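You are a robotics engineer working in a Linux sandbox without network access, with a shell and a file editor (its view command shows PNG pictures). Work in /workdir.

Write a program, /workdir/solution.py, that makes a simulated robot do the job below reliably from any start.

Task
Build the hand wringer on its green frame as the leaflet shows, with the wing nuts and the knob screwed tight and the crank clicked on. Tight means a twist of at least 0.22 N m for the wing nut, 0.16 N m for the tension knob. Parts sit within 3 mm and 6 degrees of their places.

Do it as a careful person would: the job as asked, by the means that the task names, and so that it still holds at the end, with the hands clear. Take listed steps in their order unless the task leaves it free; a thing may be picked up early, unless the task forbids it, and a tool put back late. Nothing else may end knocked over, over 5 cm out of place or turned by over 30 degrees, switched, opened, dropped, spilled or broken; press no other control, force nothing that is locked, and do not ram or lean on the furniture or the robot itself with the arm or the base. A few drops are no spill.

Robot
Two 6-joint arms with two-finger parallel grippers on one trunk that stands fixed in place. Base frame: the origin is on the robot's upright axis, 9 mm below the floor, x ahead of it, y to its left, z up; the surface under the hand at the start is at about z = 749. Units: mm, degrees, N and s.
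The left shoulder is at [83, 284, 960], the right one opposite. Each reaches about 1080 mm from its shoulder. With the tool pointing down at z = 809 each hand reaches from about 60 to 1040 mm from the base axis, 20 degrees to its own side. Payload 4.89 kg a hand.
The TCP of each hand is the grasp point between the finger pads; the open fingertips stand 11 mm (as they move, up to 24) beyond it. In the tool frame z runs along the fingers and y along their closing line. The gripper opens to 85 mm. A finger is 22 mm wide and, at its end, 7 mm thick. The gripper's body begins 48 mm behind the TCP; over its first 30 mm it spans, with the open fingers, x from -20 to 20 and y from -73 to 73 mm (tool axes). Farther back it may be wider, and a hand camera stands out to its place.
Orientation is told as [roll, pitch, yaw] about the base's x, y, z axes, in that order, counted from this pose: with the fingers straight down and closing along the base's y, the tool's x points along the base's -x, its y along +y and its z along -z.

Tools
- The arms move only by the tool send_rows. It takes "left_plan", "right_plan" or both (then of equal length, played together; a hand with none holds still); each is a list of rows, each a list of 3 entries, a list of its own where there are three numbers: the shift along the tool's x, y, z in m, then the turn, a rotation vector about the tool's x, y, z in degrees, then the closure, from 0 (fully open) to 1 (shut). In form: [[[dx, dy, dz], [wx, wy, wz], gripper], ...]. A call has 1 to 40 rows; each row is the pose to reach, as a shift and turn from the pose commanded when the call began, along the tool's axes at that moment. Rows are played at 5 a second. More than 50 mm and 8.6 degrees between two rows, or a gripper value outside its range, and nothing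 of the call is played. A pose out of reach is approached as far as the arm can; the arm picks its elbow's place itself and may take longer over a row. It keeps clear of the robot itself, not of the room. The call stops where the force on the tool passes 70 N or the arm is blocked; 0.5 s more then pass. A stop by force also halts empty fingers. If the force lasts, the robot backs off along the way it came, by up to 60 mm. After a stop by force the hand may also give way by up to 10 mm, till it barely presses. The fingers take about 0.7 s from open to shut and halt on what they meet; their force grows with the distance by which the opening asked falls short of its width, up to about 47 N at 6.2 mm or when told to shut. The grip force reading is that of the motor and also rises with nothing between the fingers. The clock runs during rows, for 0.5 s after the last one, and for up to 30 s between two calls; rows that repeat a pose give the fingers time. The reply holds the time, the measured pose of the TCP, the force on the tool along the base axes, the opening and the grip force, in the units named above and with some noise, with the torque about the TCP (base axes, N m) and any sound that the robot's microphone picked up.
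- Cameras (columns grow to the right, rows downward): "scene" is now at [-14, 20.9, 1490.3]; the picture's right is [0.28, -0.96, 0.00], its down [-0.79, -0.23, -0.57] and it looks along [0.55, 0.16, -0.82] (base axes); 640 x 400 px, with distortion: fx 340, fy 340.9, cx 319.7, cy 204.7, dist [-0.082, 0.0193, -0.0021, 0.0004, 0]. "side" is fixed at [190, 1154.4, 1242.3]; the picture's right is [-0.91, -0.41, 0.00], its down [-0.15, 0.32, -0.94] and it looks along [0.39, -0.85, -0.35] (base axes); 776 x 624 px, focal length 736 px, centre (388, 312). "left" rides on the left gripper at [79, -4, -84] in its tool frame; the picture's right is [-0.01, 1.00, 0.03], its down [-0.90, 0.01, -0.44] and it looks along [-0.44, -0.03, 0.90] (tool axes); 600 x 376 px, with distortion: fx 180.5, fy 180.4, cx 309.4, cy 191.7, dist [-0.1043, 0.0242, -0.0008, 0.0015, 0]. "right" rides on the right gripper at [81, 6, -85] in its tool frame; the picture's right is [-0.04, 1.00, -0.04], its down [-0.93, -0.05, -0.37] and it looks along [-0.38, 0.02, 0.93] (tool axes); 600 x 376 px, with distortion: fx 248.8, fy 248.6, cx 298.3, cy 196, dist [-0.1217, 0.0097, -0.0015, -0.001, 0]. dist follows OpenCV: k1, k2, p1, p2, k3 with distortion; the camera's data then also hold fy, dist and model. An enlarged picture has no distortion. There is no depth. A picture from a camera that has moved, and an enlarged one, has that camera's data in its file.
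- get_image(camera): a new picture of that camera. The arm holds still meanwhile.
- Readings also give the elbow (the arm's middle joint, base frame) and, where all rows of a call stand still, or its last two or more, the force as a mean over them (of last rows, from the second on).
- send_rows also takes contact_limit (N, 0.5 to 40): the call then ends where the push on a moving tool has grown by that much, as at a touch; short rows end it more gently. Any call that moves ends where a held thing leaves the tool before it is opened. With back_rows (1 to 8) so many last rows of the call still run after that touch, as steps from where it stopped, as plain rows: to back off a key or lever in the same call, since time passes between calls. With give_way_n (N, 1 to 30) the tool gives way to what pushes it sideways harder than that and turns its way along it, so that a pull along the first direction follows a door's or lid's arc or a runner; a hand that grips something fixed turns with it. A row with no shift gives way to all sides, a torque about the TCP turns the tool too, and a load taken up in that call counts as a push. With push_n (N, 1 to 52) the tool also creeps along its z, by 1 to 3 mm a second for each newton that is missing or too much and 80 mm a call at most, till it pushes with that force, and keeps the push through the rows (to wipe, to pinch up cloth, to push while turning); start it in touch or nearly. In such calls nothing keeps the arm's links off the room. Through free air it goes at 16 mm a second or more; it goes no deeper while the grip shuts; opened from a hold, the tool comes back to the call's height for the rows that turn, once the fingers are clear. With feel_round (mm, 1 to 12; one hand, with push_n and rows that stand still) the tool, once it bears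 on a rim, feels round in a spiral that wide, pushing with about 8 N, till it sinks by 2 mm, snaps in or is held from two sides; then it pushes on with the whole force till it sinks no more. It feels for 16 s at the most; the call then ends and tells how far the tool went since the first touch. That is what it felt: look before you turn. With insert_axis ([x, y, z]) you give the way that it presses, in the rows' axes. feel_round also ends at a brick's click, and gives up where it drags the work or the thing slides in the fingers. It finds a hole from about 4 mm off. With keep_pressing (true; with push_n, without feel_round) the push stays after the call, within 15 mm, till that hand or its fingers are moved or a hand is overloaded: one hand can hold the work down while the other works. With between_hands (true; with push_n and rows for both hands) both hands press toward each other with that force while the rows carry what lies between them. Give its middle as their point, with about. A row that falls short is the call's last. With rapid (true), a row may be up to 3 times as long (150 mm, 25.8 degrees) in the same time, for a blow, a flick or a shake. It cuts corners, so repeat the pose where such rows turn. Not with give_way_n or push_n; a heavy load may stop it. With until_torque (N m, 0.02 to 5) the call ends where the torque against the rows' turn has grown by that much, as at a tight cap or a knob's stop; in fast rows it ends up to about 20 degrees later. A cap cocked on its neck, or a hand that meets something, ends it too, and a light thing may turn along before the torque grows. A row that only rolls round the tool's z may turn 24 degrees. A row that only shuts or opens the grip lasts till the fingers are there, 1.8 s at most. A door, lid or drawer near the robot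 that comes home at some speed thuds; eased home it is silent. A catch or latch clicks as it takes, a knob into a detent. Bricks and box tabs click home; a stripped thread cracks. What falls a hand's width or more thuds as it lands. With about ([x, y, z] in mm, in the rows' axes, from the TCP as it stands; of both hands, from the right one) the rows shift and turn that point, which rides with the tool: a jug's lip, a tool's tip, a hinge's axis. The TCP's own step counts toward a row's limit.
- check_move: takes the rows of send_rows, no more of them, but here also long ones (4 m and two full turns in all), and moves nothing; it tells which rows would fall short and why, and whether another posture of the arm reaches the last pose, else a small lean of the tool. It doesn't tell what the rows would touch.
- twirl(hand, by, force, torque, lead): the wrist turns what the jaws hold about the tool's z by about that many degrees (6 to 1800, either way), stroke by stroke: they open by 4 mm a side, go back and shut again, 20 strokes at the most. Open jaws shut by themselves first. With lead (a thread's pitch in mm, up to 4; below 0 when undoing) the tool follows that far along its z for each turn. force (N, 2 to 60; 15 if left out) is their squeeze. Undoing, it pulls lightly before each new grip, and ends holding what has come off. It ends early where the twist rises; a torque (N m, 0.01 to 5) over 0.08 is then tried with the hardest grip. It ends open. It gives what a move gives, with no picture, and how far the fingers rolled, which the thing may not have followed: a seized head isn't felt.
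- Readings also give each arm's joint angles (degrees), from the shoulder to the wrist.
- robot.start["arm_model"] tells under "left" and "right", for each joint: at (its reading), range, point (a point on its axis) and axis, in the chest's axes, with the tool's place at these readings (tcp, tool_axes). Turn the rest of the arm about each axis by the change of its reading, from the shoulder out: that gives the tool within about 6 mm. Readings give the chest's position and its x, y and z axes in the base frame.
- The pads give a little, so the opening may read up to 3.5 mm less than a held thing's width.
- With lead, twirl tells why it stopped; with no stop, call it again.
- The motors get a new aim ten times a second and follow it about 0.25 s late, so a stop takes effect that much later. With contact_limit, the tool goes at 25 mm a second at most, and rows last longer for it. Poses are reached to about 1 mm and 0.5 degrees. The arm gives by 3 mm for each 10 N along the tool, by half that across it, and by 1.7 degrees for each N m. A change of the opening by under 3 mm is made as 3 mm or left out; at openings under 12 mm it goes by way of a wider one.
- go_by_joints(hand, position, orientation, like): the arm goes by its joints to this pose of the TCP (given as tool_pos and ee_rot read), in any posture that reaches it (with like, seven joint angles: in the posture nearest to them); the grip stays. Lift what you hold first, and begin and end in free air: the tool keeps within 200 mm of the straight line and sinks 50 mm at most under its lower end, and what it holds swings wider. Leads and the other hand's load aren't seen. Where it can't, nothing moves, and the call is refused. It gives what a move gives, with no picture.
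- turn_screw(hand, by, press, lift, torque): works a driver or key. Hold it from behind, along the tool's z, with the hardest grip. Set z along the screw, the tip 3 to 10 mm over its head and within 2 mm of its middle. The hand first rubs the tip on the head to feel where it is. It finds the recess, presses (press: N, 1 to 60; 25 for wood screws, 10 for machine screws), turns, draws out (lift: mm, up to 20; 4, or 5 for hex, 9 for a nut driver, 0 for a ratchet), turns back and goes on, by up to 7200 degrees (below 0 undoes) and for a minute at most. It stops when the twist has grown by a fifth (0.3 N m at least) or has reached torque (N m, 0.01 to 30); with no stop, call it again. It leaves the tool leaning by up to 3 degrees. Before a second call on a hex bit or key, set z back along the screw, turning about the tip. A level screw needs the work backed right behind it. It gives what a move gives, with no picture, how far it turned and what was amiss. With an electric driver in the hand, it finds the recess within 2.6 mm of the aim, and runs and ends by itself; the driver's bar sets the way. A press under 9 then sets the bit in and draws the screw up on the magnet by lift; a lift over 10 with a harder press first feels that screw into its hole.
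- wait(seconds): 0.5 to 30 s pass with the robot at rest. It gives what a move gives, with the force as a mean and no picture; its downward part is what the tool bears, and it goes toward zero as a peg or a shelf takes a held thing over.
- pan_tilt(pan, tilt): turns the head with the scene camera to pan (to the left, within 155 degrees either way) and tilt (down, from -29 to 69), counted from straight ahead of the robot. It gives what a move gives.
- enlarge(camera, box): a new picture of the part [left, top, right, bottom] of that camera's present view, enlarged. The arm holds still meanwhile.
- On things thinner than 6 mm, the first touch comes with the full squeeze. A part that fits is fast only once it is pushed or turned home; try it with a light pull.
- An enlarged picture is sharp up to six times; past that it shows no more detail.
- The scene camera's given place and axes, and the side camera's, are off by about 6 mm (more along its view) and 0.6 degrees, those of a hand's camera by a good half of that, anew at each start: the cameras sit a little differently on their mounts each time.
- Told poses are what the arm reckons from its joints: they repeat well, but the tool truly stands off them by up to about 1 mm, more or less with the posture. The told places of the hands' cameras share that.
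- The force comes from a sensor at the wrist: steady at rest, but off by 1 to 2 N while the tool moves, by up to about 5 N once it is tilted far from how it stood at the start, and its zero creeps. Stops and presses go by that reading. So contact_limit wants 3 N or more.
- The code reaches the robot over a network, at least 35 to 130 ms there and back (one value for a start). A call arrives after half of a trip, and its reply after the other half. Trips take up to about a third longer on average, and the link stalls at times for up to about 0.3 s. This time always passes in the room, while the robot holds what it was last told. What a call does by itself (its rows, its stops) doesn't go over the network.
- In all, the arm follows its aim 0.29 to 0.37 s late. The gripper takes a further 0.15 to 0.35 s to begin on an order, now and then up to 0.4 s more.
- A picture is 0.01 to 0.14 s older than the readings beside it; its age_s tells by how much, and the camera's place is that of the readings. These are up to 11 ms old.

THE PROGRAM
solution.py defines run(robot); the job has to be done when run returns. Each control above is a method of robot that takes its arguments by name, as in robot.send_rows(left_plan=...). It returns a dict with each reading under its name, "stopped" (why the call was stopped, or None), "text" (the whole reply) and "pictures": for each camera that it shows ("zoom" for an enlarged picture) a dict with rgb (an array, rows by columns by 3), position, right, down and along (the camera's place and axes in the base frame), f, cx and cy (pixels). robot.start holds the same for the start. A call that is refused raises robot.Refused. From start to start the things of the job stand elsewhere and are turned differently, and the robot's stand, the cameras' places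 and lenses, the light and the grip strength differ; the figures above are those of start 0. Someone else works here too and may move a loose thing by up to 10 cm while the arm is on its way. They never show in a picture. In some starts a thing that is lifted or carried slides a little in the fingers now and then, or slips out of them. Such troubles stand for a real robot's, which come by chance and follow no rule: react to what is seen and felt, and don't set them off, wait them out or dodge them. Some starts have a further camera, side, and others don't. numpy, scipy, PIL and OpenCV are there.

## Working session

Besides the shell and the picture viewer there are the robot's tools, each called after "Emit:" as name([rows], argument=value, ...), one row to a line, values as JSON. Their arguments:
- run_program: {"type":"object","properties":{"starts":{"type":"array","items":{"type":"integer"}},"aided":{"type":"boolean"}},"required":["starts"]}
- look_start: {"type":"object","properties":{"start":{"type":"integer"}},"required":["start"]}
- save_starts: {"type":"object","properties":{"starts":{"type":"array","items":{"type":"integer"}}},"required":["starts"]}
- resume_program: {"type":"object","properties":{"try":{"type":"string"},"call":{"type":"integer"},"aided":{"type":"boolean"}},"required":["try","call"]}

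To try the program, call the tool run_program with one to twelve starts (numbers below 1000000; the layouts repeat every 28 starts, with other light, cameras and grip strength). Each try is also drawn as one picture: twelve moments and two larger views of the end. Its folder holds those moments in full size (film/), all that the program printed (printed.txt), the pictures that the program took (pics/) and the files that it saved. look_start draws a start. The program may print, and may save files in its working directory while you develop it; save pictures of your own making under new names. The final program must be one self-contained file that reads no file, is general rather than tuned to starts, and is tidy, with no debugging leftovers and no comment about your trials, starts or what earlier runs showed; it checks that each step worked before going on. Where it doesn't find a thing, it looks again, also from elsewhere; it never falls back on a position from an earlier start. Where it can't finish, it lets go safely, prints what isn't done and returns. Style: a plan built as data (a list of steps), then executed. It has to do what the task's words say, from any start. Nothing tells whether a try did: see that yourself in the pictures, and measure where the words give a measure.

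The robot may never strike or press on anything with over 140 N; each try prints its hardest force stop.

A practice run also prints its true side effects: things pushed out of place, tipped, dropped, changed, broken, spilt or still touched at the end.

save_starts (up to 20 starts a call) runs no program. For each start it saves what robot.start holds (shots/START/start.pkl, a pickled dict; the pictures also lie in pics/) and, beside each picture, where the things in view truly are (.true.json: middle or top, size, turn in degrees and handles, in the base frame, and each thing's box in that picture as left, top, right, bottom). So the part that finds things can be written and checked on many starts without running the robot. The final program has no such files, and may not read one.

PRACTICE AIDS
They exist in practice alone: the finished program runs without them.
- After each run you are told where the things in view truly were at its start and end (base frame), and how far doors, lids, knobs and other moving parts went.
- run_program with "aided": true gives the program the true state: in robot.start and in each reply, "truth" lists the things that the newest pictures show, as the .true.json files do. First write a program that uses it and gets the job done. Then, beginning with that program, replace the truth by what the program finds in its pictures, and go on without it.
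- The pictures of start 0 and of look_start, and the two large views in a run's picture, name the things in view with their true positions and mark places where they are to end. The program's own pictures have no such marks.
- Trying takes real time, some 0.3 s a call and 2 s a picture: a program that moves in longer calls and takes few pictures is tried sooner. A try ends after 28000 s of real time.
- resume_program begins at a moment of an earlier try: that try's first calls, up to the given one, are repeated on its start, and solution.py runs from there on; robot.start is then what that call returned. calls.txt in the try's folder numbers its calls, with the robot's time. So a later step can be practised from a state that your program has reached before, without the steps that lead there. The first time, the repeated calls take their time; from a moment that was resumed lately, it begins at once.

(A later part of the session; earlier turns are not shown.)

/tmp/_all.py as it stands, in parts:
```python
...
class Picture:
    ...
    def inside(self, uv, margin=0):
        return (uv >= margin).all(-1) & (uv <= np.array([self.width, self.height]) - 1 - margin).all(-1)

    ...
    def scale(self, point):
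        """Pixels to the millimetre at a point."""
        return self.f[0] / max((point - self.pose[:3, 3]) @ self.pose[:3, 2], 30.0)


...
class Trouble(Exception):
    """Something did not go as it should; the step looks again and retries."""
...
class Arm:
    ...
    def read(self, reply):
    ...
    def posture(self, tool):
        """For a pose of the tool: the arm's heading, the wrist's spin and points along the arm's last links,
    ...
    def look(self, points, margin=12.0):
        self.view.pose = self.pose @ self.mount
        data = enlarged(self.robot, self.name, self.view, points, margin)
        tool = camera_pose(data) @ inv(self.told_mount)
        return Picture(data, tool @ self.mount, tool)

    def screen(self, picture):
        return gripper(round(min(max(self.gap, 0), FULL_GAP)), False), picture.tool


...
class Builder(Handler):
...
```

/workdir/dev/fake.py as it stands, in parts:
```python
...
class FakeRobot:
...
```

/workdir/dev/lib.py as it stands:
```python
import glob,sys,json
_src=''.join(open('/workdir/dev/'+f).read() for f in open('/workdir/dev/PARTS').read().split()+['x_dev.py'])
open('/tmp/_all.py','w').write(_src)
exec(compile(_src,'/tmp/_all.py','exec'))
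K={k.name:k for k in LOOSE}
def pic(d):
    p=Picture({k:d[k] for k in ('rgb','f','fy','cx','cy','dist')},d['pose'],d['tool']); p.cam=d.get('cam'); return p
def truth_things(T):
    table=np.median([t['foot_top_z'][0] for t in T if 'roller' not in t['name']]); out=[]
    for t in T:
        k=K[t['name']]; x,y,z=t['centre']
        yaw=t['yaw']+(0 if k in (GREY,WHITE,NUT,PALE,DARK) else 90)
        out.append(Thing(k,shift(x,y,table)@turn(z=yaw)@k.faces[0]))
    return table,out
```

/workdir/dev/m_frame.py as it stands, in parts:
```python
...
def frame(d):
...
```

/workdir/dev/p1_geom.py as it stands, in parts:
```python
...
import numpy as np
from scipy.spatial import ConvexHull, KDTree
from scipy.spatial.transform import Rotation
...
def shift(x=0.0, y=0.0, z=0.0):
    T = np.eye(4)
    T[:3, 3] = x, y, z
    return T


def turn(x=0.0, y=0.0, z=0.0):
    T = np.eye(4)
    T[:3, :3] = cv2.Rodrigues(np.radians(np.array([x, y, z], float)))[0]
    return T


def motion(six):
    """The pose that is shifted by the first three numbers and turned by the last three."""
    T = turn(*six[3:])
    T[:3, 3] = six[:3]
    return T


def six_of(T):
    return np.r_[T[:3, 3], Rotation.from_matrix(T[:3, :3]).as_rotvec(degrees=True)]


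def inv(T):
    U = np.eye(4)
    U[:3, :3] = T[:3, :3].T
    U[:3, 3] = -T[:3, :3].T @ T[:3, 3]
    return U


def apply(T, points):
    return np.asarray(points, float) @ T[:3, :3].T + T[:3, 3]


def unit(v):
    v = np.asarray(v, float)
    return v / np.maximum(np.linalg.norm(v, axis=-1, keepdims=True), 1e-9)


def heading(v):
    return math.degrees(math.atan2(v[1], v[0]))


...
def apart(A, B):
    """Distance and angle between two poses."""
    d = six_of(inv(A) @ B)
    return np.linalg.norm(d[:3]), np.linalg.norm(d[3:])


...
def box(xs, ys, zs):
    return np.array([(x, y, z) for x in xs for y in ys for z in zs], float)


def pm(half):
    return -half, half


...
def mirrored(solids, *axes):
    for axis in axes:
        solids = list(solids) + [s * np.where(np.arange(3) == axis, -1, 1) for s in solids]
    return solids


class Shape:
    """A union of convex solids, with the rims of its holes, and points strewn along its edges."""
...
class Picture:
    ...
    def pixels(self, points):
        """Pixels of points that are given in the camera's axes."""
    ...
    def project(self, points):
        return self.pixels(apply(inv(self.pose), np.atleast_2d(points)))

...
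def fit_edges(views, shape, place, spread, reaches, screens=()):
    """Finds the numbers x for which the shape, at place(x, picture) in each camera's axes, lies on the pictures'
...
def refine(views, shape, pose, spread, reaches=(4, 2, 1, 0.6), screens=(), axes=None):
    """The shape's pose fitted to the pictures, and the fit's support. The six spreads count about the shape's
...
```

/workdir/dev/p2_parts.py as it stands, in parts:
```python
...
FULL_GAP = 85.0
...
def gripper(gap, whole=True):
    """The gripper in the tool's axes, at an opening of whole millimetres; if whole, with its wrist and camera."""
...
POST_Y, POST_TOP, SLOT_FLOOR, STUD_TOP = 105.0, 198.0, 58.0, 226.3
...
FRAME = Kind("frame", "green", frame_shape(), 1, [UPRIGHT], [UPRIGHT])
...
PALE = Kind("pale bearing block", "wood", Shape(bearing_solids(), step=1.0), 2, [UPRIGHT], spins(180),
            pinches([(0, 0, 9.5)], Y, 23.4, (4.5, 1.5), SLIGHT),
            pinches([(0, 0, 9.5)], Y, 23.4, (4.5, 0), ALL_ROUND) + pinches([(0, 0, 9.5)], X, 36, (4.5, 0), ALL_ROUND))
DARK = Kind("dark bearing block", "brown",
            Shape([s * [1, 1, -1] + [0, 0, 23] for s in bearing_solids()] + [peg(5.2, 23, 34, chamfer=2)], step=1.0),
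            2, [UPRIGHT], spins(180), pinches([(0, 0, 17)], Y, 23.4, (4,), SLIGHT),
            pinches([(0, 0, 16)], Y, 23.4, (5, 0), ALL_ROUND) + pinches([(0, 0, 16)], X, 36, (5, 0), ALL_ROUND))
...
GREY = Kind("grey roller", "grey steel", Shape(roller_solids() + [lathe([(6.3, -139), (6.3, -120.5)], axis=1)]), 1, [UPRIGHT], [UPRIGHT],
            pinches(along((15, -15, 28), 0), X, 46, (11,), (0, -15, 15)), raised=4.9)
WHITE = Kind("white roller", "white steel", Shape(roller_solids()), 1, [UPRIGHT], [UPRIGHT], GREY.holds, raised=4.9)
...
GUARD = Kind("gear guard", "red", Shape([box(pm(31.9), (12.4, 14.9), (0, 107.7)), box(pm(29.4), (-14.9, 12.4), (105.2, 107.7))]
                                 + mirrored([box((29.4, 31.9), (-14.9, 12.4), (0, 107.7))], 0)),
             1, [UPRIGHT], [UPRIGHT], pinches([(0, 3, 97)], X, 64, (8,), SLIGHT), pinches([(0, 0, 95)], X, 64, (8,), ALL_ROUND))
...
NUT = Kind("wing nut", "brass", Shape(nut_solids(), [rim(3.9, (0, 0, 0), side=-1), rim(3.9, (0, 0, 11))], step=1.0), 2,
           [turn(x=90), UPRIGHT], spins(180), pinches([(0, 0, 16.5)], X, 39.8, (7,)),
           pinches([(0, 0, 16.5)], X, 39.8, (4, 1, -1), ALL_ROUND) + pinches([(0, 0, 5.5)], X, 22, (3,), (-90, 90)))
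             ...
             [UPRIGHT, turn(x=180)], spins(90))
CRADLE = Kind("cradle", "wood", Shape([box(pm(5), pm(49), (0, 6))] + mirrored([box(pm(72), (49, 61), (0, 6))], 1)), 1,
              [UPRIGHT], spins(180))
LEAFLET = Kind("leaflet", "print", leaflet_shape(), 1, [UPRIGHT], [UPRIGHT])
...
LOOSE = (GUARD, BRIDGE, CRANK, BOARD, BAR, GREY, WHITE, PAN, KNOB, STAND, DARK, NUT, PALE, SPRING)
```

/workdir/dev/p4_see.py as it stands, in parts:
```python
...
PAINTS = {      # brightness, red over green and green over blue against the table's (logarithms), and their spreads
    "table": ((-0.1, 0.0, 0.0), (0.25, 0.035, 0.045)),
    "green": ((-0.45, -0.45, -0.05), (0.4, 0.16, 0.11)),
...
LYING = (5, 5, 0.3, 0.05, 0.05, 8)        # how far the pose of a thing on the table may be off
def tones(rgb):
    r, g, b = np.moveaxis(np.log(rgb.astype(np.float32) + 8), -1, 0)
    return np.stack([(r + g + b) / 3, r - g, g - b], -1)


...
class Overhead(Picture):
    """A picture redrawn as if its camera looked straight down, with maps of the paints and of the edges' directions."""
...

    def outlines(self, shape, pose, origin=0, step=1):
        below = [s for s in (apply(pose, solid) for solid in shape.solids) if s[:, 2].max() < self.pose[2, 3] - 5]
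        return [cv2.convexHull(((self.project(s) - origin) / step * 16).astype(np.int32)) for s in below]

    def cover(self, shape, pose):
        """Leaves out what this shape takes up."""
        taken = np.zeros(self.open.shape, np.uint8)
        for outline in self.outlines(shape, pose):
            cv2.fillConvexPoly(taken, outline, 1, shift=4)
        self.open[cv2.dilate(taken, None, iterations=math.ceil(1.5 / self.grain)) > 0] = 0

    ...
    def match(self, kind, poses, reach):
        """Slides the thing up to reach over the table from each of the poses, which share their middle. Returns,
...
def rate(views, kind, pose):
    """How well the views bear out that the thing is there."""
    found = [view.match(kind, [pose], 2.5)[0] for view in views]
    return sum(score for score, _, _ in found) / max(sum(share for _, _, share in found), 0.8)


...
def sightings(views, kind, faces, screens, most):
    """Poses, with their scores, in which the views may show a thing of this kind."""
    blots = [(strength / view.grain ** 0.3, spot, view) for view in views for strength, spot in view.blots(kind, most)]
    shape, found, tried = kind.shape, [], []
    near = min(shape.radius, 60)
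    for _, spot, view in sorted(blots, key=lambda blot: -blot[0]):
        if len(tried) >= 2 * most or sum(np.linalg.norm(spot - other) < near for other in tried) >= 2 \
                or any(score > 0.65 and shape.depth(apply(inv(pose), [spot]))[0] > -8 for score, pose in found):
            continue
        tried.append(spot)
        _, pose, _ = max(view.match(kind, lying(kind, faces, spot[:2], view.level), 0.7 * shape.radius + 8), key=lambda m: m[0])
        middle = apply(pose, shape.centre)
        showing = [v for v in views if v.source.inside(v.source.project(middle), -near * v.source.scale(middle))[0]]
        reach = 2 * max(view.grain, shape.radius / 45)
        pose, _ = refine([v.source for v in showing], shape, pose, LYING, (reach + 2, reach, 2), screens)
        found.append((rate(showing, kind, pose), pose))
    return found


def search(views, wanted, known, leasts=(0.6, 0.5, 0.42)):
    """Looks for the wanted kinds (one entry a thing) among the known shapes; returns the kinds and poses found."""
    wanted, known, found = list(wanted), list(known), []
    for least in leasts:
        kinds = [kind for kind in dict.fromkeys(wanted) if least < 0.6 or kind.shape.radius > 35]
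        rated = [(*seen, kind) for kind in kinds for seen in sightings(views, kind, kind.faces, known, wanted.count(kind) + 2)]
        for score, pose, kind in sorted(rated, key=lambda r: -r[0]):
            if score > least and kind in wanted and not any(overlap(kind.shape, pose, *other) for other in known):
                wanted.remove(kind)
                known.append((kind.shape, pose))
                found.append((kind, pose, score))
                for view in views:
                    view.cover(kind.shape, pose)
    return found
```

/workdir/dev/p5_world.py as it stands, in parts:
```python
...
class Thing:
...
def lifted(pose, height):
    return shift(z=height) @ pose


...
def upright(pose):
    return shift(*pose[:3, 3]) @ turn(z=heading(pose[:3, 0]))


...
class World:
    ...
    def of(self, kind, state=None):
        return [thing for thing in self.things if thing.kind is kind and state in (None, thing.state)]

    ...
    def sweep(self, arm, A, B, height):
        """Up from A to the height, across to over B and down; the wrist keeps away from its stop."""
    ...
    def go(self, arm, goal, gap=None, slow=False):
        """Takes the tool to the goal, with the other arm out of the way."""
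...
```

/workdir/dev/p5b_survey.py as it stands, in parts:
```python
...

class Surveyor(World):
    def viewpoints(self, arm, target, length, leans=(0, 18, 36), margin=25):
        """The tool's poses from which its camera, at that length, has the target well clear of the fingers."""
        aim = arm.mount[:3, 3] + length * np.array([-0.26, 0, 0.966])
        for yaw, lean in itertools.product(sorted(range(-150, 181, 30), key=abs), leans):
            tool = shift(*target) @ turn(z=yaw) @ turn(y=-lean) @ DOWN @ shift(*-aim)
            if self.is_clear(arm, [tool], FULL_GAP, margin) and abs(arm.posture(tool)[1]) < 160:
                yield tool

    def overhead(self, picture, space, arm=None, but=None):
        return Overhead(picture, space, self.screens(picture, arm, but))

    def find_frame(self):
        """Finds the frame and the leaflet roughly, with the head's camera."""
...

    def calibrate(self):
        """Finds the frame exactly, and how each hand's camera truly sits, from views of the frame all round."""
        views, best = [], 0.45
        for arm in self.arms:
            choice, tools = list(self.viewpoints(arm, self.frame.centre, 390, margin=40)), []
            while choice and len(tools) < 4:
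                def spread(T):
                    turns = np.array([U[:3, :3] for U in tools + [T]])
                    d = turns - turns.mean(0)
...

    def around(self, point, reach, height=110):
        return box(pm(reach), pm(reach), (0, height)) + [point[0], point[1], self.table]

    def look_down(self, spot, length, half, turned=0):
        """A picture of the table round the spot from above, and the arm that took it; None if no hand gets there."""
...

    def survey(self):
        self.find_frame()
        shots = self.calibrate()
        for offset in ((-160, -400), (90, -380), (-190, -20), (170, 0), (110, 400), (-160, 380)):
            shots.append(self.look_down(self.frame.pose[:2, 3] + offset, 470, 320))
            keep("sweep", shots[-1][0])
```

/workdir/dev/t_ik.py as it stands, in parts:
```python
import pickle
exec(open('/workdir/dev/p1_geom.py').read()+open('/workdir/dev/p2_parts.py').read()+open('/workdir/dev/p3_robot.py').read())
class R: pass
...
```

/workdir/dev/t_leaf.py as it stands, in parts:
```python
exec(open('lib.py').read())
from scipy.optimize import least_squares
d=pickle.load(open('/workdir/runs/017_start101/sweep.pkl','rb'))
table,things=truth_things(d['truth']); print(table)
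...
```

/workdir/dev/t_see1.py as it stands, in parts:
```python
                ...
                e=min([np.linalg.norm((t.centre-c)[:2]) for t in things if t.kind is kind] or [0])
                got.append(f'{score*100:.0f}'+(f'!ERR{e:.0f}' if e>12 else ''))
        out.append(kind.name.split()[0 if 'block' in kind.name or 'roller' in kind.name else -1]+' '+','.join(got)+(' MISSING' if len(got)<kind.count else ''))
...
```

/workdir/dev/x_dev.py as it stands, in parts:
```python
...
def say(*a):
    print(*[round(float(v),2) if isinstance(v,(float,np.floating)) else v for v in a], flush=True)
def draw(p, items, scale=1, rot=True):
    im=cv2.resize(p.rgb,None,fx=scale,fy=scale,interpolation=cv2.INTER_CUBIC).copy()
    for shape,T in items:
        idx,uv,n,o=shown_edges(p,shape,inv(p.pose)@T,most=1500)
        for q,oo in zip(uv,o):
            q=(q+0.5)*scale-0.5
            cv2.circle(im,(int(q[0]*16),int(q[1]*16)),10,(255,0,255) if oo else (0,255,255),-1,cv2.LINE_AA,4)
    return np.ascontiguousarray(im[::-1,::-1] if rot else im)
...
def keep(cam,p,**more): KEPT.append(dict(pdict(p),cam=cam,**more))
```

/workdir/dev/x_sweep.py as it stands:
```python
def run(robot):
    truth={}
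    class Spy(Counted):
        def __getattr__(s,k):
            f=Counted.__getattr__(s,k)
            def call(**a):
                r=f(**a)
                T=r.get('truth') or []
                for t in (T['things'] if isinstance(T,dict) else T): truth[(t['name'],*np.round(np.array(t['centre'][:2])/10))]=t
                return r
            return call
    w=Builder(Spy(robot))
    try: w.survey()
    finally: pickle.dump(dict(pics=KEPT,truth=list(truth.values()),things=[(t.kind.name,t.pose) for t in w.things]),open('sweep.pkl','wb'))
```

```bash
cd /workdir/dev
python3 - <<'E'
s=open('p5b_survey.py').read()
a=s.index("    def calibrate"); b=s.index("    def around")
s=s[:a]+'''    def view_frame(self):
        """Pictures of the frame from all round, each with its arm and with the frame's pose as it shows there."""
        views = []
        for arm in self.arms:
            choice, tools = list(self.viewpoints(arm, self.frame.centre, 390, margin=40)), []
            while choice and len(tools) < 4:
                tools.append(choice.pop(int(np.argmax([variety(tools + [tool]) for tool in choice]))))
            for tool in sorted(tools, key=lambda T: arm.side * arm.posture(T)[1]):
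                try:
                    self.go(arm, tool, FULL_GAP)
                except Trouble:
                    continue
                picture = arm.look(self.frame.corners, 25)
                view = self.overhead(picture, self.around(self.frame.centre, 220, STUD_TOP), arm, self.frame)
                pose, ray = view.match(FRAME, [self.frame.pose], 55)[0][1], unit(self.frame.centre - picture.pose[:3, 3])
                for depth in (0, -10, 10, -20, 20):
                    fit, support = refine([picture], FRAME.shape, shift(*ray * depth) @ pose, (8, 8, 8, 0.5, 0.5, 2),
                                          (8, 6, 4, 3, 2, 1.5, 1), [arm.screen(picture)])
                    if support > 0.68:
                        self.frame.pose = upright(fit)
                        views.append((picture, arm, fit))
                        break
                say("frame view", arm.name, support, depth, six_of(fit))
        return views

    def calibrate(self, views):
        """Finds the frame exactly, and how each hand's camera truly sits."""
        if any(sum(arm is other for _, other, _ in views) < 2 for arm in self.arms):
            raise Trouble("the frame does not show well enough")
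        hand = {id(picture): self.arms.index(arm) for picture, arm, _ in views}
        start, spread, marks = self.frame.pose, np.array([8, 8, 8, 2] + [3, 3, 3, 0.35, 0.35, 0.35] * 2), FRAME.shape.skin[::20]

        def frame_pose(x):
            return start @ motion(np.r_[x[:3], 0, 0, x[3]])

        def mount(x, k):
            return self.arms[k].told_mount @ motion(x[4 + 6 * k:10 + 6 * k])

        def in_camera(x, picture):
            return inv(picture.tool @ mount(x, hand[id(picture)])) @ frame_pose(x)

        def misfit(x):
            return np.concatenate([x / spread] + [(p.pixels(apply(in_camera(x, p), marks)) - p.project(apply(fit, marks))).ravel()
                                                  for p, _, fit in views])
        rough = least_squares(misfit, np.zeros(len(spread)), loss="soft_l1", x_scale=spread).x
        fine, _, support = fit_edges([view[0] for view in views], FRAME.shape, lambda x, p: in_camera(rough + x, p),
                                     spread / 3, (2, 1.2, 0.8))
        self.frame.pose = frame_pose(rough + fine)
        for k, arm in enumerate(self.arms):
            arm.mount = mount(rough + fine, k)
        for picture, arm, _ in views:
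            picture.pose = picture.tool @ arm.mount
            keep("cal", picture)
        say("calibrated", (rough + fine)[4:], np.abs(fine).max(), support, six_of(self.frame.pose))

'''+s[b:]
s=s.replace('''class Surveyor(World):''','''def variety(tools):
    """How much the orientations of these poses differ, about all axes."""
    turns = np.array([tool[:3, :3] for tool in tools])
    turns -= turns.mean(0)
    return round(np.linalg.det(np.einsum("kij,kil->jl", turns, turns) + 0.01 * np.eye(3)), 9)


class Surveyor(World):''')
a=s.index("    def survey")
s=s[:a]+'''    def missing(self):
        return [kind for kind in LOOSE for _ in range(kind.count - len(self.of(kind)))]

    def add_found(self, views, wanted, leasts, state="loose"):
        known = [(t.kind.shape, t.pose) for t in self.things if t.state != "held"]
        for kind, pose, score in search(views, wanted, known, leasts):
            self.things.append(Thing(kind, pose, state))
            self.things[-1].score = score

    def take_stock(self, shots):
        """Finds whatever is not yet known in the pictures, the large things first."""
        space = box((-370, 340), (-660, 620), (0, 110)) + self.frame.pose[:3, 3]
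        views = [self.overhead(picture, space, arm) for picture, arm in shots]
        self.add_found(views, [kind for kind in self.missing() if kind.shape.radius > 35], (0.6, 0.47))
        rollers = self.of(GREY, "loose") + self.of(WHITE, "loose")
        if len(rollers) == 2 and not self.of(CRADLE):
            x, y, _ = (rollers[0].pose + rollers[1].pose)[:3, 3] / 2
            self.things.append(Thing(CRADLE, shift(x, y, self.table) @ turn(z=heading(rollers[0].pose[:3, 0])), "fixed"))
            for view in views:
                view.cover(CRADLE.shape, self.things[-1].pose)
        self.add_found(views, self.missing(), (0.5, 0.42))

    def place_leaflet(self, shots):
        for leaflet in self.of(LEAFLET):
            space = self.around(leaflet.centre, 260, 200)
            views = [self.overhead(picture, space, arm, leaflet) for picture, arm in shots]
            pivot = shift(*leaflet.centre)
            poses = [pivot @ turn(z=yaw) @ inv(pivot) @ lifted(leaflet.pose, self.table - leaflet.pose[2, 3]) for yaw in range(-10, 11, 2)]
            starts = sorted((max(view.match(LEAFLET, poses, 45), key=lambda m: m[0]) for view in views), key=lambda m: -m[0])
            fits = [refine([view.source for view in views], LEAFLET.shape, shift(dx) @ pose, LYING, (12, 8, 5, 3, 2), [(FRAME.shape, self.frame.pose)])
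                    for _, pose, _ in starts[:2] for dx in (0, 12)]
            say("leaflet", [(round(f[1], 2), six_of(f[0])[[0, 1, 5]]) for f in fits])
            leaflet.pose = max(fits, key=lambda fit: fit[1])[0]

    def survey(self):
        self.find_frame()
        views = self.view_frame()
        self.calibrate(views)
        shots = [view[:2] for view in views]
        for offset in ((-160, -400), (90, -380), (-190, -20), (170, 0), (110, 400), (-160, 380)):
            shots.append(self.look_down(self.frame.pose[:2, 3] + offset, 470, 320))
            keep("sweep", shots[-1][0])
        self.place_leaflet(shots)
        self.take_stock(shots)
'''
open('p5b_survey.py','w').write(s)
s=open('p4_see.py').read()
s=s.replace('''        kinds = [kind for kind in dict.fromkeys(wanted) if least < 0.6 or kind.shape.radius > 35]
        rated = [(*seen, kind) for kind in kinds for seen in''','''        rated = [(*seen, kind) for kind in dict.fromkeys(wanted)
                 for seen in''').replace("leasts=(0.6, 0.5, 0.42)","leasts")
open('p4_see.py','w').write(s)
s=open('p1_geom.py').read().replace("from scipy.spatial import Conv","from scipy.optimize import least_squares\nfrom scipy.spatial import Conv"); open('p1_geom.py','w').write(s)
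s=open('p2_parts.py').read()
s=s.replace("Shape([box(pm(5), pm(49), (0, 6))] + mirrored([box(pm(72), (49, 61), (0, 6))], 1)), 1,","Shape([box(pm(20), pm(49), (0, 5))] + mirrored([box(pm(72), (48, 62), (0, 8))], 1)), 1,")
open('p2_parts.py','w').write(s)
E
cat > t_see2.py <<'E'
exec(open('lib.py').read()); exec(open('fake.py').read())
import re
for n in sys.argv[1:]:
    run=sorted(glob.glob(f'../runs/*_start{n}/sweep.pkl'))[-1]
    d=pickle.load(open(run,'rb')); table,things=truth_things(d['truth']); t0=time.time()
    w=Builder(FakeRobot(0)); w.things=[Thing({'frame':FRAME,'leaflet':LEAFLET}[k],p,'fixed') for k,p in d['things'][:2]]; w.frame=w.things[0]
    P=[pic(q) for q in d['pics'] if q['cam'] in('cal','sweep')]
    x=np.array(re.search(r'calibrated \[(.*?)\]',open(run.replace('sweep.pkl','printed.txt')).read()).group(1).split(),float)
    m0=inv(P[0].tool)@P[0].pose; shots=[]
    for p in P:
        m=inv(p.tool)@p.pose; k=int(apart(m,m0)[0]>.01); a=w.arms[k]; a.told_mount=m@inv(motion(x[6*k:6*k+6])); p.pose=p.tool@a.told_mount; shots.append((p,a))
    views=[]
    for p,a in shots:
        if p.cam=='cal':
            pose=w.overhead(p,w.around(w.frame.centre,220,STUD_TOP),a,w.frame).match(FRAME,[w.frame.pose],55)[0][1]; ray=unit(w.frame.centre-p.pose[:3,3])
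            for depth in (0,-10,10):
                fit,sup=refine([p],FRAME.shape,shift(*ray*depth)@pose,(8,8,8,.5,.5,2),(8,6,4,3,2,1.5,1),[a.screen(p)])
                if sup>.68: views.append((p,a,fit)); break
    w.calibrate(views); say(n,'true table',table)
    for p,a in shots: p.pose=p.tool@a.mount
    w.place_leaflet(shots); t1=time.time(); w.take_stock(shots); out=[]
    for kind in LOOSE:
        got=[]
        for t in w.of(kind):
            e=min([np.linalg.norm((u.centre-t.centre)[:2]) for u in things if u.kind is kind] or [0])
            got.append(f'{t.score*100:.0f}'+(f'!ERR{e:.0f}' if e>4 else ''))
        out.append(kind.name.split()[0 if 'block' in kind.name or 'roller' in kind.name else -1]+' '+','.join(got)+(' MISSING' if len(got)<kind.count else ''))
    print('  =>','; '.join(out),round(t1-t0),round(time.time()-t1))
    ims=[draw(q,[(t.kind.shape,t.pose) for t in w.things])[:374] for q in P[-6:]]
    Image.fromarray(np.vstack([np.hstack(ims[i:i+2]) for i in (0,2,4)])).save(f'/tmp/s{n}.png')
E
export OMP_NUM_THREADS=1 OPENBLAS_NUM_THREADS=1; (python3 t_see2.py 113 114 115 116 117 118 > /tmp/o1 &  python3 t_see2.py 119 120 121 122 123 124 > /tmp/o2; wait); cat /tmp/o1 /tmp/o2 | sed 's/np.float64//g; s/array//g'
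```

```text
calibrated [-1.68 -0.31 -4.28 -0.26  0.15 -0.02  3.73  1.33  3.26 -0.01 -0.07 -0.01] 0.4 0.82 [748.17  58.14 730.81   0.     0.     6.54]
113 true table 732.0
leaflet [((0.16), ([ 904.86, -228.92,   12.36])), ((0.24), ([ 923.91, -239.22,   12.4 ])), ((0.18), ([ 871.58, -217.72,   22.41])), ((0.19), ([ 884.77, -217.19,   22.88]))]
  => guard 70; bridge 75; crank 76; board 80,78; bar 79; grey 53; white 48; pan 71; knob 60; stand 76; dark 60,58; nut 60,50; pale 62,50; spring 51 MISSING 7 40
calibrated [-0.15 -1.27 -1.58 -0.13  0.36  0.15  0.18 -0.61  1.83  0.17  0.26 -0.33] 0.16 0.85 [539.91 216.16 741.43   0.     0.    -2.26]
114 true table 742.0
leaflet [((0.26), ([ 665.86, -150.29,  -11.13])), ((0.31), ([ 677.86, -153.75,   -9.25])), ((0.14), ([ 693.07, -143.37,    9.29])), ((0.24), ([ 703.52, -145.55,    5.86]))]
  => guard 76; bridge 76; crank 76; board 85,79; bar 66; grey 52; white  MISSING; pan 64; knob 59; stand 72; dark 56,53; nut 63,61; pale 56,47; spring 61,54 4 49
calibrated [ 2.21 -4.41  5.76 -0.04 -0.11  0.41 -1.6   2.26 -5.51  0.24 -0.15  0.41] 0.56 0.85 [582.08 161.76 737.1    0.     0.    -4.12]
115 true table 737.0
leaflet [((0.17), ([ 719.3 , -108.34,    8.53])), ((0.22), ([ 728.19, -106.91,    8.63])), ((0.77), ([ 724.22, -131.39,   -2.1 ])), ((0.36), ([ 731.4 , -126.74,   -5.11]))]
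  => guard 80; bridge 76; crank 78; board 79,77; bar 72; grey 54; white 45; pan 68; knob 61; stand 72; dark 62,60; nut 64,62; pale 59,57; spring 54 MISSING 5 44
calibrated [-0.93  0.87 -2.74  0.17  0.31  0.   -3.54 -2.47 -0.04  0.36  0.19 -0.03] 0.45 0.86 [581.96 169.32 746.81   0.     0.    -1.1 ]
116 true table 747.0
leaflet [((0.71), ([ 713.83, -202.85,   -0.32])), ((0.52), ([ 717.85, -200.53,   -2.03])), ((0.7), ([ 713.95, -202.77,   -0.22])), ((0.43), ([ 727.18, -207.61,    2.32]))]
  => guard 73; bridge 77; crank 78; board 81,80; bar 75; grey 50; white  MISSING; pan 72; knob 55; stand 77; dark 64,62; nut 67,63; pale 51,48; spring 61,56 4 50
calibrated [ 2.2  -2.36  7.02 -0.33  0.09  0.09 -0.85 -3.83  1.25 -0.08 -0.28  0.  ] 0.26 0.84 [572.48 136.17 745.31   0.     0.    -4.49]
117 true table 746.0
leaflet [((0.82), ([ 731.3 , -139.52,   -2.32])), ((0.73), ([ 731.52, -139.78,   -2.45])), ((0.6), ([ 731.82, -130.53,   -2.24])), ((0.35), ([ 749.2 , -135.75,   -0.6 ]))]
  => guard 78; bridge 76; crank 75; board 81,78; bar 78; grey 60; white 65; pan 72; knob 61; stand 74; dark 59,57; nut 64,60; pale 54,53; spring 58,56 5 33
calibrated [ 0.69  0.58 -1.74 -0.46  0.32 -0.49 -4.89 -0.22 -0.17 -0.2   0.26 -0.11] 0.59 0.82 [552.11 224.91 742.89   0.     0.     5.54]
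118 true table 745.0
leaflet [((0.16), ([721.14, -64.29,  13.15])), ((0.27), ([730.96, -68.23,  12.07])), ((0.82), ([722.07, -67.27,   5.35])), ((0.6), ([723.77, -68.3 ,   4.78]))]
  => guard 81; bridge 73; crank 75; board 82,77; bar 81; grey 59; white 54; pan 71; knob 62; stand 77; dark 61,59; nut 65,65; pale 59,56; spring 57,55 5 41
calibrated [ 1.17 -7.26 -1.74 -0.3  -0.32 -0.07 -2.44  1.6   2.52  0.32  0.17 -0.31] 0.45 0.8 [734.53 119.44 743.99   0.     0.    -4.34]
119 true table 744.0
leaflet [((0.22), ([ 863.34, -198.97,    4.76])), ((0.31), ([ 866.42, -193.77,    1.63])), ((0.75), ([ 864.41, -224.38,    0.98])), ((0.74), ([ 864.44, -224.4 ,    1.  ]))]
  => guard 77; bridge 75; crank 76; board 81,79; bar 79; grey 55; white  MISSING; pan 69; knob 59; stand 65; dark 59,53!ERR50; nut 63,49; pale 51 MISSING; spring 52,49 7 48
calibrated [-0.03  1.95 -4.14  0.13 -0.19 -0.18 -2.31  0.79 -2.5  -0.02 -0.08  0.11] 0.19 0.85 [629.51  98.01 748.42   0.     0.    -3.73]
120 true table 748.0
leaflet [((0.88), ([ 787.64, -197.2 ,   -1.57])), ((0.68), ([ 789.88, -198.83,   -2.66])), ((0.86), ([ 787.92, -197.32,   -1.63])), ((0.61), ([ 792.19, -198.89,   -3.44]))]
  => guard 73; bridge 78; crank 79; board 81,80; bar 79; grey 58; white 47!ERR12; pan 72; knob 58; stand 72; dark 64,61; nut 62,60; pale 62,55; spring 51,51 5 49
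calibrated [ 0.62 -2.36 -1.8   0.58 -0.08  0.44 -0.83 -3.09  4.18  0.28 -0.22  0.48] 0.47 0.86 [809.32 123.59 743.87   0.     0.     3.22]
121 true table 745.0
leaflet [((0.16), ([ 990.96, -128.74,    0.89])), ((0.27), ([1008.23, -132.2 ,    2.88])), ((0.61), ([1008.12, -144.74,   -0.57])), ((0.56), ([1013.96, -145.98,   -1.06]))]
  => guard 76; bridge 76; crank 75; board 77,75; bar 73; grey 54; white 51; pan 70; knob 47; stand 71; dark 52,52; nut 66,61; pale 58,54; spring 54,51 5 42
calibrated [ 6.6  -0.45 -5.34 -0.2   0.15  0.15  4.29 -2.01  4.85 -0.13  0.19  0.02] 0.24 0.86 [706.76 256.26 741.89   0.     0.    -4.3 ]
122 true table 741.0
leaflet [((0.66), ([854.72, -35.95,  -7.99])), ((0.66), ([856.61, -36.61,  -7.45])), ((0.16), ([807.85, -20.25,   7.48])), ((0.15), ([816.63, -21.07,   6.22]))]
  => guard 76; bridge 74; crank 74; board 83,78; bar 81; grey 57; white  MISSING; pan 72; knob 57; stand 68; dark 64,60; nut 67,57; pale 65,51; spring 60,58 6 53
calibrated [ -0.34  -1.2    6.21   0.2    0.28  -0.04  -1.2   -3.63 -10.07  -0.06  -0.01  -0.36] 0.6 0.81 [598.47 226.46 743.53   0.     0.     2.17]
123 true table 745.0
leaflet [((0.15), ([771.28, -13.45,   6.68])), ((0.23), ([780.08, -12.57,   4.45])), ((0.74), ([777.52,  -8.03,  -2.03])), ((0.58), ([779.53,  -8.09,  -3.17]))]
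  => guard 81; bridge 77; crank 73; board 80,76; bar 73; grey 57; white 43; pan 70; knob 53; stand 75; dark 63,54; nut 63,51; pale 56,56; spring 52,49 5 57
calibrated [ 3.38 -5.13 -1.12  0.07  0.02  0.14  0.21 -5.32  6.96 -0.22 -0.29 -0.32] 0.68 0.84 [665.02 228.5  749.48   0.     0.    -3.84]
124 true table 750.0
leaflet [((0.67), ([829.27, -42.15,   0.42])), ((0.75), ([830.13, -42.16,   0.35])), ((0.71), ([829.44, -41.98,   0.21])), ((0.56), ([832.83, -42.09,  -2.17]))]
  => guard 79; bridge 77; crank 73; board 83,81; bar 60; grey 52; white 44; pan 71; knob 62; stand 75; dark 60,59; nut 64,61; pale 62,61; spring 58,57 7 52
```

```bash
cd /workdir/dev; cat > t_crop.py <<'E'
exec(open('lib.py').read())
rows=[]
for spec in sys.argv[1:]:
    n,x,y,r=map(int,spec.split(','))
    d=pickle.load(open(sorted(glob.glob(f'../runs/*_start{n}/sweep.pkl'))[-1],'rb')); table,things=truth_things(d['truth'])
    c=np.array([x,y,table+12.]); ims=[]
    for q in d['pics'][1:]:
        p=pic(q); uv=p.project(c)[0]
        if p.inside(uv):
            s=80/(r*p.scale(c)); ims.append(cv2.warpAffine(p.rgb,np.array([[-s,0,80+s*uv[0]],[0,-s,80+s*uv[1]]]),(160,160),flags=cv2.INTER_CUBIC))
    ims=(ims+[np.zeros((160,160,3),np.uint8)]*10)[:10]; rows.append(np.hstack(ims))
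Image.fromarray(np.vstack(rows)).save('/tmp/a.png')
E
python3 t_crop.py 113,869,153,45 113,637,-520,45 115,370,-363,45 115,395,-231,45 119,766,-36,60 114,600,672,150 122,738,701,150
```

```text
(no output)
```

View /tmp/a.png

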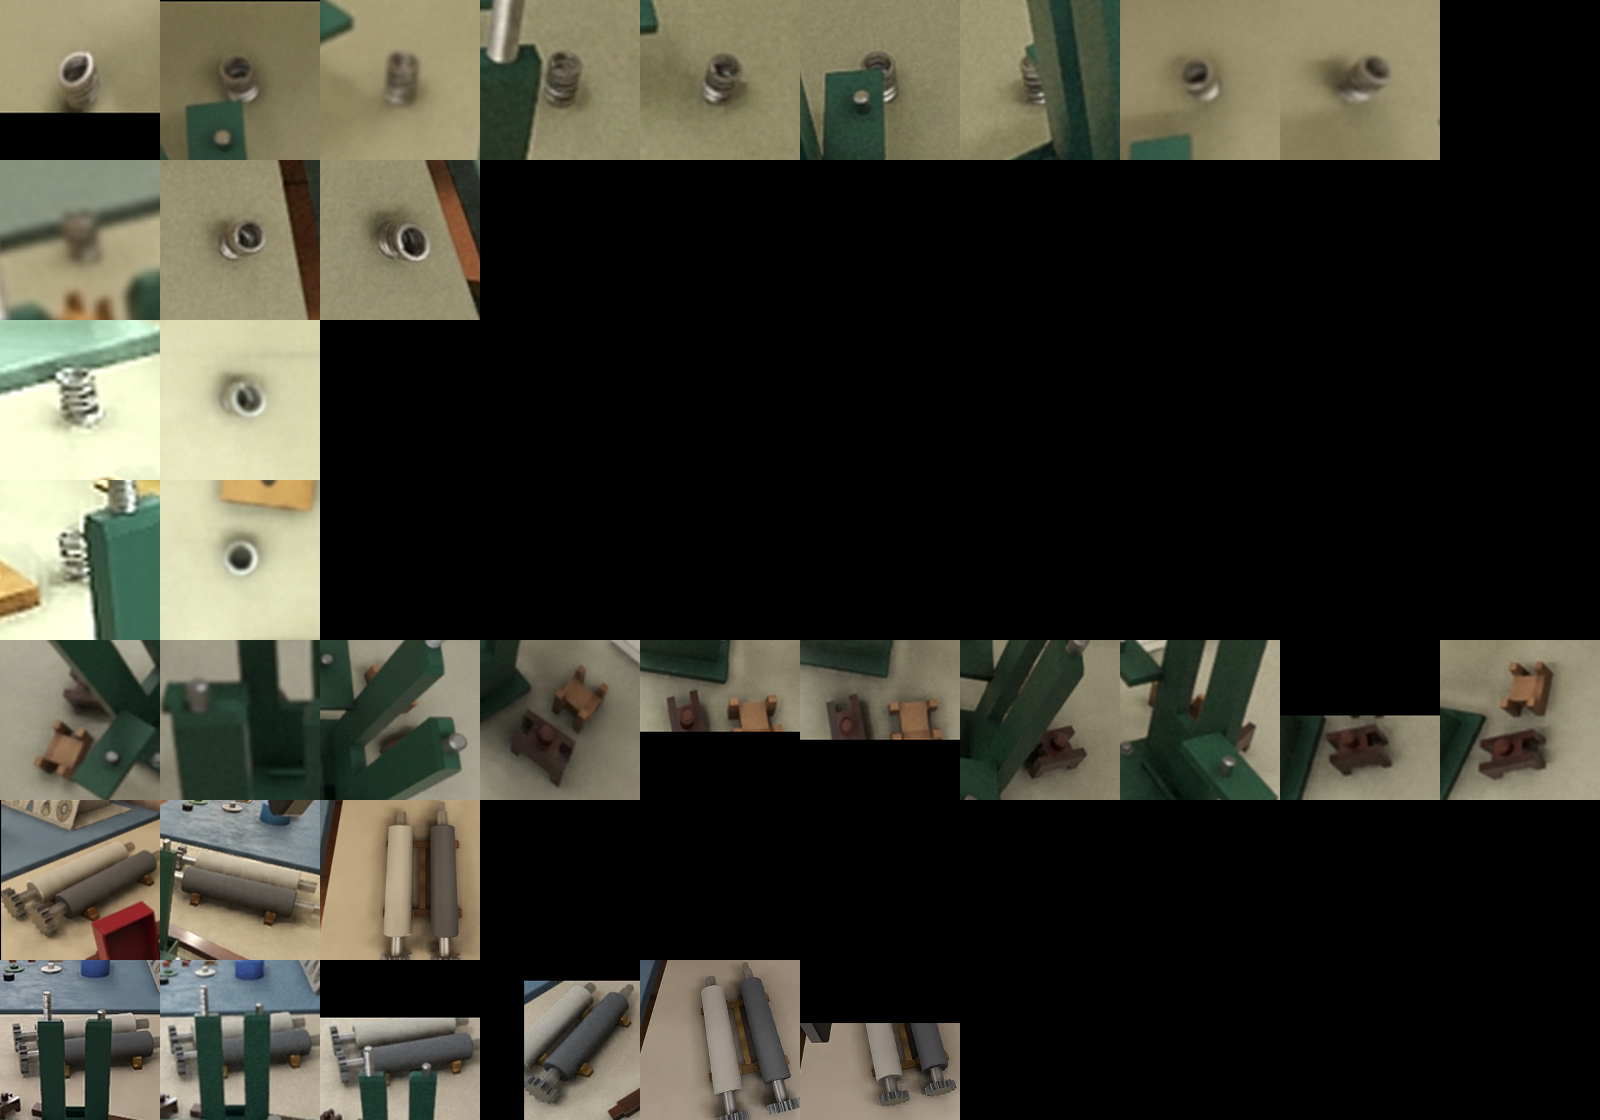

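```bash
cd /workdir/dev; cat > t_col.py <<'E'
exec(open('lib.py').read())
S={}
for run in sorted(glob.glob('../runs/01[79]_*')):
    d=pickle.load(open(run+'/sweep.pkl','rb')); table,things=truth_things(d['truth'])
    C=np.array([t.centre for t in things]); space=box((C[:,0].min()-30,C[:,0].max()+60),(C[:,1].min()-30,C[:,1].max()+30),(table,table+110))
    for dd in d['pics']:
        if dd['cam'] not in('left','right','sweep'): continue
        p=pic(dd); v=Overhead(p,space,[(gripper(85,False),p.tool)])
        F=tones(cv2.GaussianBlur(v.rgb,(0,0),.7)); m=(v.maps['table']>.17)&(v.open*v.top>0)
        if m.sum()<5000: continue
        T=np.median(F[m],0)
        for t in things:
            if not p.inside(p.project(t.corners),3).all(): continue
            best=max((refine([p],t.kind.shape,shift(*t.centre)@turn(z=a)@shift(*-t.centre)@t.pose,(5,5,.5,.05,.05,3),(6,4,3,2)) for a in ((0,180,90) if t.kind in(NUT,GUARD,GREY,WHITE,PALE,DARK) else (0,))),key=lambda r:r[1])
            if best[1]<.6: continue
            m=np.zeros(v.open.shape,np.uint8)
            for o in v.outlines(t.kind.shape,best[0])[:1 if t.kind in(GREY,WHITE) else None]: cv2.fillConvexPoly(m,o,1,shift=4)
            px=F[(cv2.erode(m,None)>0)&(v.open>0)]
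            if len(px)>20: S.setdefault(t.kind.name,[]).append((T,px[np.random.randint(len(px),size=200)]))
pickle.dump(S,open('/tmp/col.pkl','wb'))
print('table',np.mean([x[0] for x in S['feed board']],0),np.std([x[0] for x in S['feed board']],0))
for k,v in S.items():
    T=np.array([x[0] for x in v]); M=np.array([np.median(x[1],0) for x in v])
    slope=[np.polyfit(T[:,i],M[:,i],1)[0] for i in range(3)]
    R=np.vstack([x[1]-x[0] for x in v])
    print(f'{k:20s}',len(v),'slope',np.array(slope),'sd abs',M.std(0),'sd rel',(M-T).std(0),'sd .6',(M-.6*T).std(0)[1:],'| px',np.median(R,0),(np.percentile(R,90,0)-np.percentile(R,10,0))/2.56)
E
python3 t_col.py
```

```text
table [5.03 0.06 0.12] [0.17 0.05 0.07]
coil spring          69 slope [0.78 0.74 0.81] sd abs [0.18 0.04 0.06] sd rel [0.12 0.02 0.03] sd .6 [0.02 0.03] | px [-0.45 -0.02 -0.05] [0.37 0.03 0.05]
wing nut             79 slope [0.71 0.99 0.27] sd abs [0.26 0.08 0.18] sd rel [0.24 0.06 0.18] sd .6 [0.07 0.18] | px [-0.37  0.14  0.57] [0.32 0.08 0.23]
feed board           49 slope [0.87 0.87 0.94] sd abs [0.18 0.06 0.1 ] sd rel [0.1  0.04 0.08] sd .6 [0.04 0.08] | px [-0.25  0.19  0.26] [0.16 0.05 0.09]
grey roller          13 slope [0.87 1.01 1.03] sd abs [0.17 0.05 0.08] sd rel [0.11 0.03 0.02] sd .6 [0.04 0.04] | px [-0.45 -0.06 -0.14] [0.15 0.04 0.03]
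white roller         16 slope [0.7  0.73 0.77] sd abs [0.15 0.04 0.06] sd rel [0.12 0.03 0.03] sd .6 [0.03 0.03] | px [ 0.16 -0.03 -0.07] [0.16 0.03 0.03]
drip pan             22 slope [0.53 0.72 0.74] sd abs [0.18 0.04 0.06] sd rel [0.18 0.03 0.04] sd .6 [0.02 0.03] | px [-0.24 -0.05 -0.11] [0.32 0.03 0.05]
pale bearing block   75 slope [0.74 1.   0.69] sd abs [0.22 0.08 0.12] sd rel [0.19 0.06 0.11] sd .6 [0.06 0.11] | px [-0.43  0.18  0.23] [0.36 0.06 0.12]
dark bearing block   86 slope [0.56 0.62 0.62] sd abs [0.25 0.08 0.09] sd rel [0.25 0.07 0.08] sd .6 [0.07 0.08] | px [-0.99  0.2   0.05] [0.32 0.12 0.09]
top bridge           19 slope [0.92 0.08 1.  ] sd abs [0.2  0.07 0.08] sd rel [0.09 0.08 0.05] sd .6 [0.08 0.06] | px [-0.47 -0.36 -0.04] [0.16 0.11 0.06]
pressure bar         25 slope [0.82 0.66 0.59] sd abs [0.17 0.09 0.09] sd rel [0.13 0.09 0.09] sd .6 [0.09 0.08] | px [-0.85  0.31  0.06] [0.19 0.12 0.11]
gear guard           28 slope [0.2  1.49 0.95] sd abs [0.2  0.24 0.27] sd rel [0.23 0.23 0.27] sd .6 [0.23 0.27] | px [-0.74  0.83 -0.06] [0.34 0.28 0.27]
```

```bash
cd /workdir/dev; python3 - <<'E'
s=open('p4_see.py').read()
a=s.index('    "table": (('); b=s.index('LYING =')
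s=s[:a]+'''    "table": ((-0.15, 0.0, 0.0), (0.22, 0.03, 0.04)),
    "green": ((-0.55, -0.42, -0.05), (0.4, 0.17, 0.11)),
    "red": ((-0.7, 0.85, -0.05), (0.45, 0.3, 0.3)),
    "brass": ((-0.35, 0.14, 0.64), (0.35, 0.1, 0.25)),
    "wood": ((-0.35, 0.21, 0.27), (0.35, 0.115, 0.14)),
    "brown": ((-0.95, 0.25, 0.05), (0.3, 0.16, 0.12)),
    "black": ((-1.2, -0.05, -0.08), (0.35, 0.1, 0.1)),
    "steel": ((-0.3, -0.05, -0.1), (0.42, 0.07, 0.07)),
    "grey": ((-0.45, -0.07, -0.14), (0.22, 0.08, 0.07)),
    "white": ((0.2, -0.045, -0.075), (0.22, 0.07, 0.06))}
'''+s[b:]
s=s.replace('''    def outlines(self''','''    def quality(self, point):
        """How well the point shows: steep and close views are the best."""
        ray = point - self.pose[:3, 3]
        return unit(ray)[2] ** 4 * min(self.source.f[0] / np.linalg.norm(ray), 2.0)

    def outlines(self''')
s=s.replace('''    found = [view.match(kind, [pose], 2.5)[0] for view in views]
    return sum(score for score, _, _ in found) / max(sum(share for _, _, share in found), 0.8)''',
'''    scores, shares = np.array([view.match(kind, [pose], 2.0)[0][::2] for view in views]).T
    weights = np.array([view.quality(apply(pose, kind.shape.centre)) for view in views]) * shares
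    return min(1, shares.sum() / 0.8) * (scores @ weights) / (shares @ weights + 1e-6)''')
s=s.replace("strength / view.grain ** 0.3, spot","strength * view.quality(spot) ** 0.5, spot")
s=s.replace('''        showing = [v for v in views if v.source.inside(v.source.project(middle), -near * v.source.scale(middle))[0]]
''','''        showing = [v for v in views if v is not view and v.source.inside(v.source.project(middle), -near * v.source.scale(middle))[0]]
        showing = [view] + sorted(showing, key=lambda v: -v.quality(middle))[:4]
''')
s=s.replace("if score > least and kind","if score > least - 0.06 * (kind in (GREY, WHITE)) and kind")
s=s.replace("wanted.count(kind) + 2)","wanted.count(kind) + 1 + (least < 0.5))")
open('p4_see.py','w').write(s)
s=open('p5b_survey.py').read()
s=s.replace('''            pivot = shift(*leaflet.centre)''','''            for view in views:
                view.maps["print"] *= 0.1
            pivot = shift(*leaflet.centre)''')
open('p5b_survey.py','w').write(s)
E
cat > see2.sh <<'E'
export OMP_NUM_THREADS=1 OPENBLAS_NUM_THREADS=1; (python3 t_see2.py 113 114 115 116 117 118 > /tmp/o1 &  python3 t_see2.py 119 120 121 122 123 124 > /tmp/o2; wait); cat /tmp/o1 /tmp/o2 | sed 's/np.float64//g; s/array//g; s/[()]//g; s/  */ /g' | grep -v calibrated
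E
bash see2.sh
```

```text
113 true table 732.0
leaflet [0.16, [ 904.86, -228.92, 12.36], 0.24, [ 923.91, -239.22, 12.4 ], 0.18, [ 882.9 , -246.57, 21.19], 0.16, [ 896.63, -246.28, 21.99]]
 => guard 76; bridge 79; crank 78; board 78,77; bar 82; grey 57; white 68; pan 76; knob 58; stand 80; dark 59,59; nut 66,54; pale 65,59; spring 50,49 6 19
114 true table 742.0
leaflet [0.75, [ 691.97, -158.54, -1.34], 0.49, [ 697.12, -156.42, -3.42], 0.8, [ 690.99, -158.72, -1.72], 0.48, [ 697.09, -156.45, -3.48]]
 => guard 81; bridge 79; crank 80; board 81,77; bar 74; grey 66; white 54; pan 69; knob 58; stand 81; dark 61,54; nut 69,68; pale 62,47; spring 62,56 4 24
115 true table 737.0
leaflet [0.41, [ 724.32, -125.52, -8.67], 0.35, [ 736.26, -125.13, -9.54], 0.53, [ 721.77, -131. , -4.36], 0.43, [ 729.36, -126.79, -7.59]]
 => guard 83; bridge 79; crank 78; board 79,77; bar 77; grey 65; white 64; pan 74; knob 56; stand 81; dark 62,58; nut 68,67; pale 66,63; spring 56,48 4 19
116 true table 747.0
leaflet [0.71, [ 713.83, -202.85, -0.32], 0.52, [ 717.85, -200.53, -2.03], 0.7, [ 713.95, -202.77, -0.22], 0.43, [ 727.18, -207.61, 2.32]]
 => guard 77; bridge 80; crank 80; board 82,80; bar 74; grey 62; white 50; pan 75; knob 61; stand 80; dark 66,64; nut 69,69; pale 60,56; spring 59,55 4 21
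117 true table 746.0
leaflet [0.83, [ 731.29, -139.51, -2.31], 0.39, [ 739.31, -141.13, -2.7 ], 0.74, [ 731.45, -139.76, -2.46], 0.44, [ 740.07, -138.62, -5.88]]
 => guard 80; bridge 78; crank 77; board 78,77; bar 79; grey 59; white 70; pan 72; knob 61; stand 77; dark 59,56; nut 67,63; pale 58,56; spring 59,57 4 16
118 true table 745.0
leaflet [0.83, [722.06, -67.27, 5.35], 0.68, [726.92, -68.04, 4.14], 0.82, [722.07, -67.27, 5.35], 0.67, [725.43, -68.07, 4.16]]
 => guard 80; bridge 77; crank 75; board 82,77; bar 82; grey 66; white 67; pan 73; knob 62; stand 79; dark 62,59; nut 68,66; pale 65,60; spring 56,55 4 17
119 true table 744.0
leaflet [0.39, [ 906.3 , -242.65, 11.98], 0.32, [ 917.27, -243.23, 10.69], 0.74, [ 864.41, -224.39, 0.99], 0.68, [ 865.21, -224.61, 1.25]]
 => guard 80; bridge 80; crank 80; board 82,80; bar 84; grey 66; white 54; pan 72; knob 65; stand 78; dark 58,57; nut 66,60; pale 58,56; spring 55,52 6 22
120 true table 748.0
leaflet [0.88, [ 787.64, -197.2 , -1.57], 0.68, [ 789.88, -198.83, -2.66], 0.88, [ 787.78, -197.15, -1.59], 0.64, [ 793.6 , -199.49, -2.89]]
 => guard 77; bridge 80; crank 80; board 84,79; bar 80; grey 69; white 68; pan 75; knob 63; stand 79; dark 69,62; nut 66,65; pale 66,65; spring 53,53 5 19
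121 true table 745.0
leaflet [0.86, [1012.85, -145.36, 0.53], 0.86, [1012.85, -145.35, 0.51], 0.87, [1012.87, -145.33, 0.51], 0.55, [1015.11, -146.85, 0.1 ]]
 => guard 76; bridge 77; crank 73; board 76,75; bar 81; grey 60; white 68; pan 73; knob 62; stand 78; dark 55,52; nut 67,66; pale 61,61; spring 56,53 5 17
122 true table 741.0
leaflet [0.57, [853.35, -37. , -8.59], 0.61, [857.45, -36.7 , -7.92], 0.63, [855.16, -36.02, -7.89], 0.65, [856.83, -36.58, -7.49]]
 => guard 80; bridge 79; crank 76; board 83,82; bar 80; grey 67; white 52; pan 72; knob 62; stand 84; dark 67,65; nut 71,68; pale 65,60; spring 60,56 6 21
123 true table 745.0
leaflet [0.73, [777.53, -8.05, -2.04], 0.43, [785.81, -7.86, -3.45], 0.74, [777.52, -8.02, -2.03], 0.54, [779.62, -7.4 , -3.91]]
 => guard 82; bridge 78; crank 76; board 75,75; bar 70; grey 67; white 56!ERR12; pan 72; knob 55; stand 78; dark 65,55; nut 68,52; pale 60,58; spring 55,51 4 20
124 true table 750.0
leaflet [0.71, [829.56, -42.11, 0.33], 0.74, [830.93, -42.36, 0.16], 0.71, [829.44, -41.98, 0.21], 0.56, [832.83, -42.09, -2.17]]
 => guard 76; bridge 79; crank 77; board 81,79; bar 71; grey 66; white 61; pan 75; knob 64; stand 79; dark 62,62; nut 67,60; pale 66,64; spring 57,56 6 19
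```

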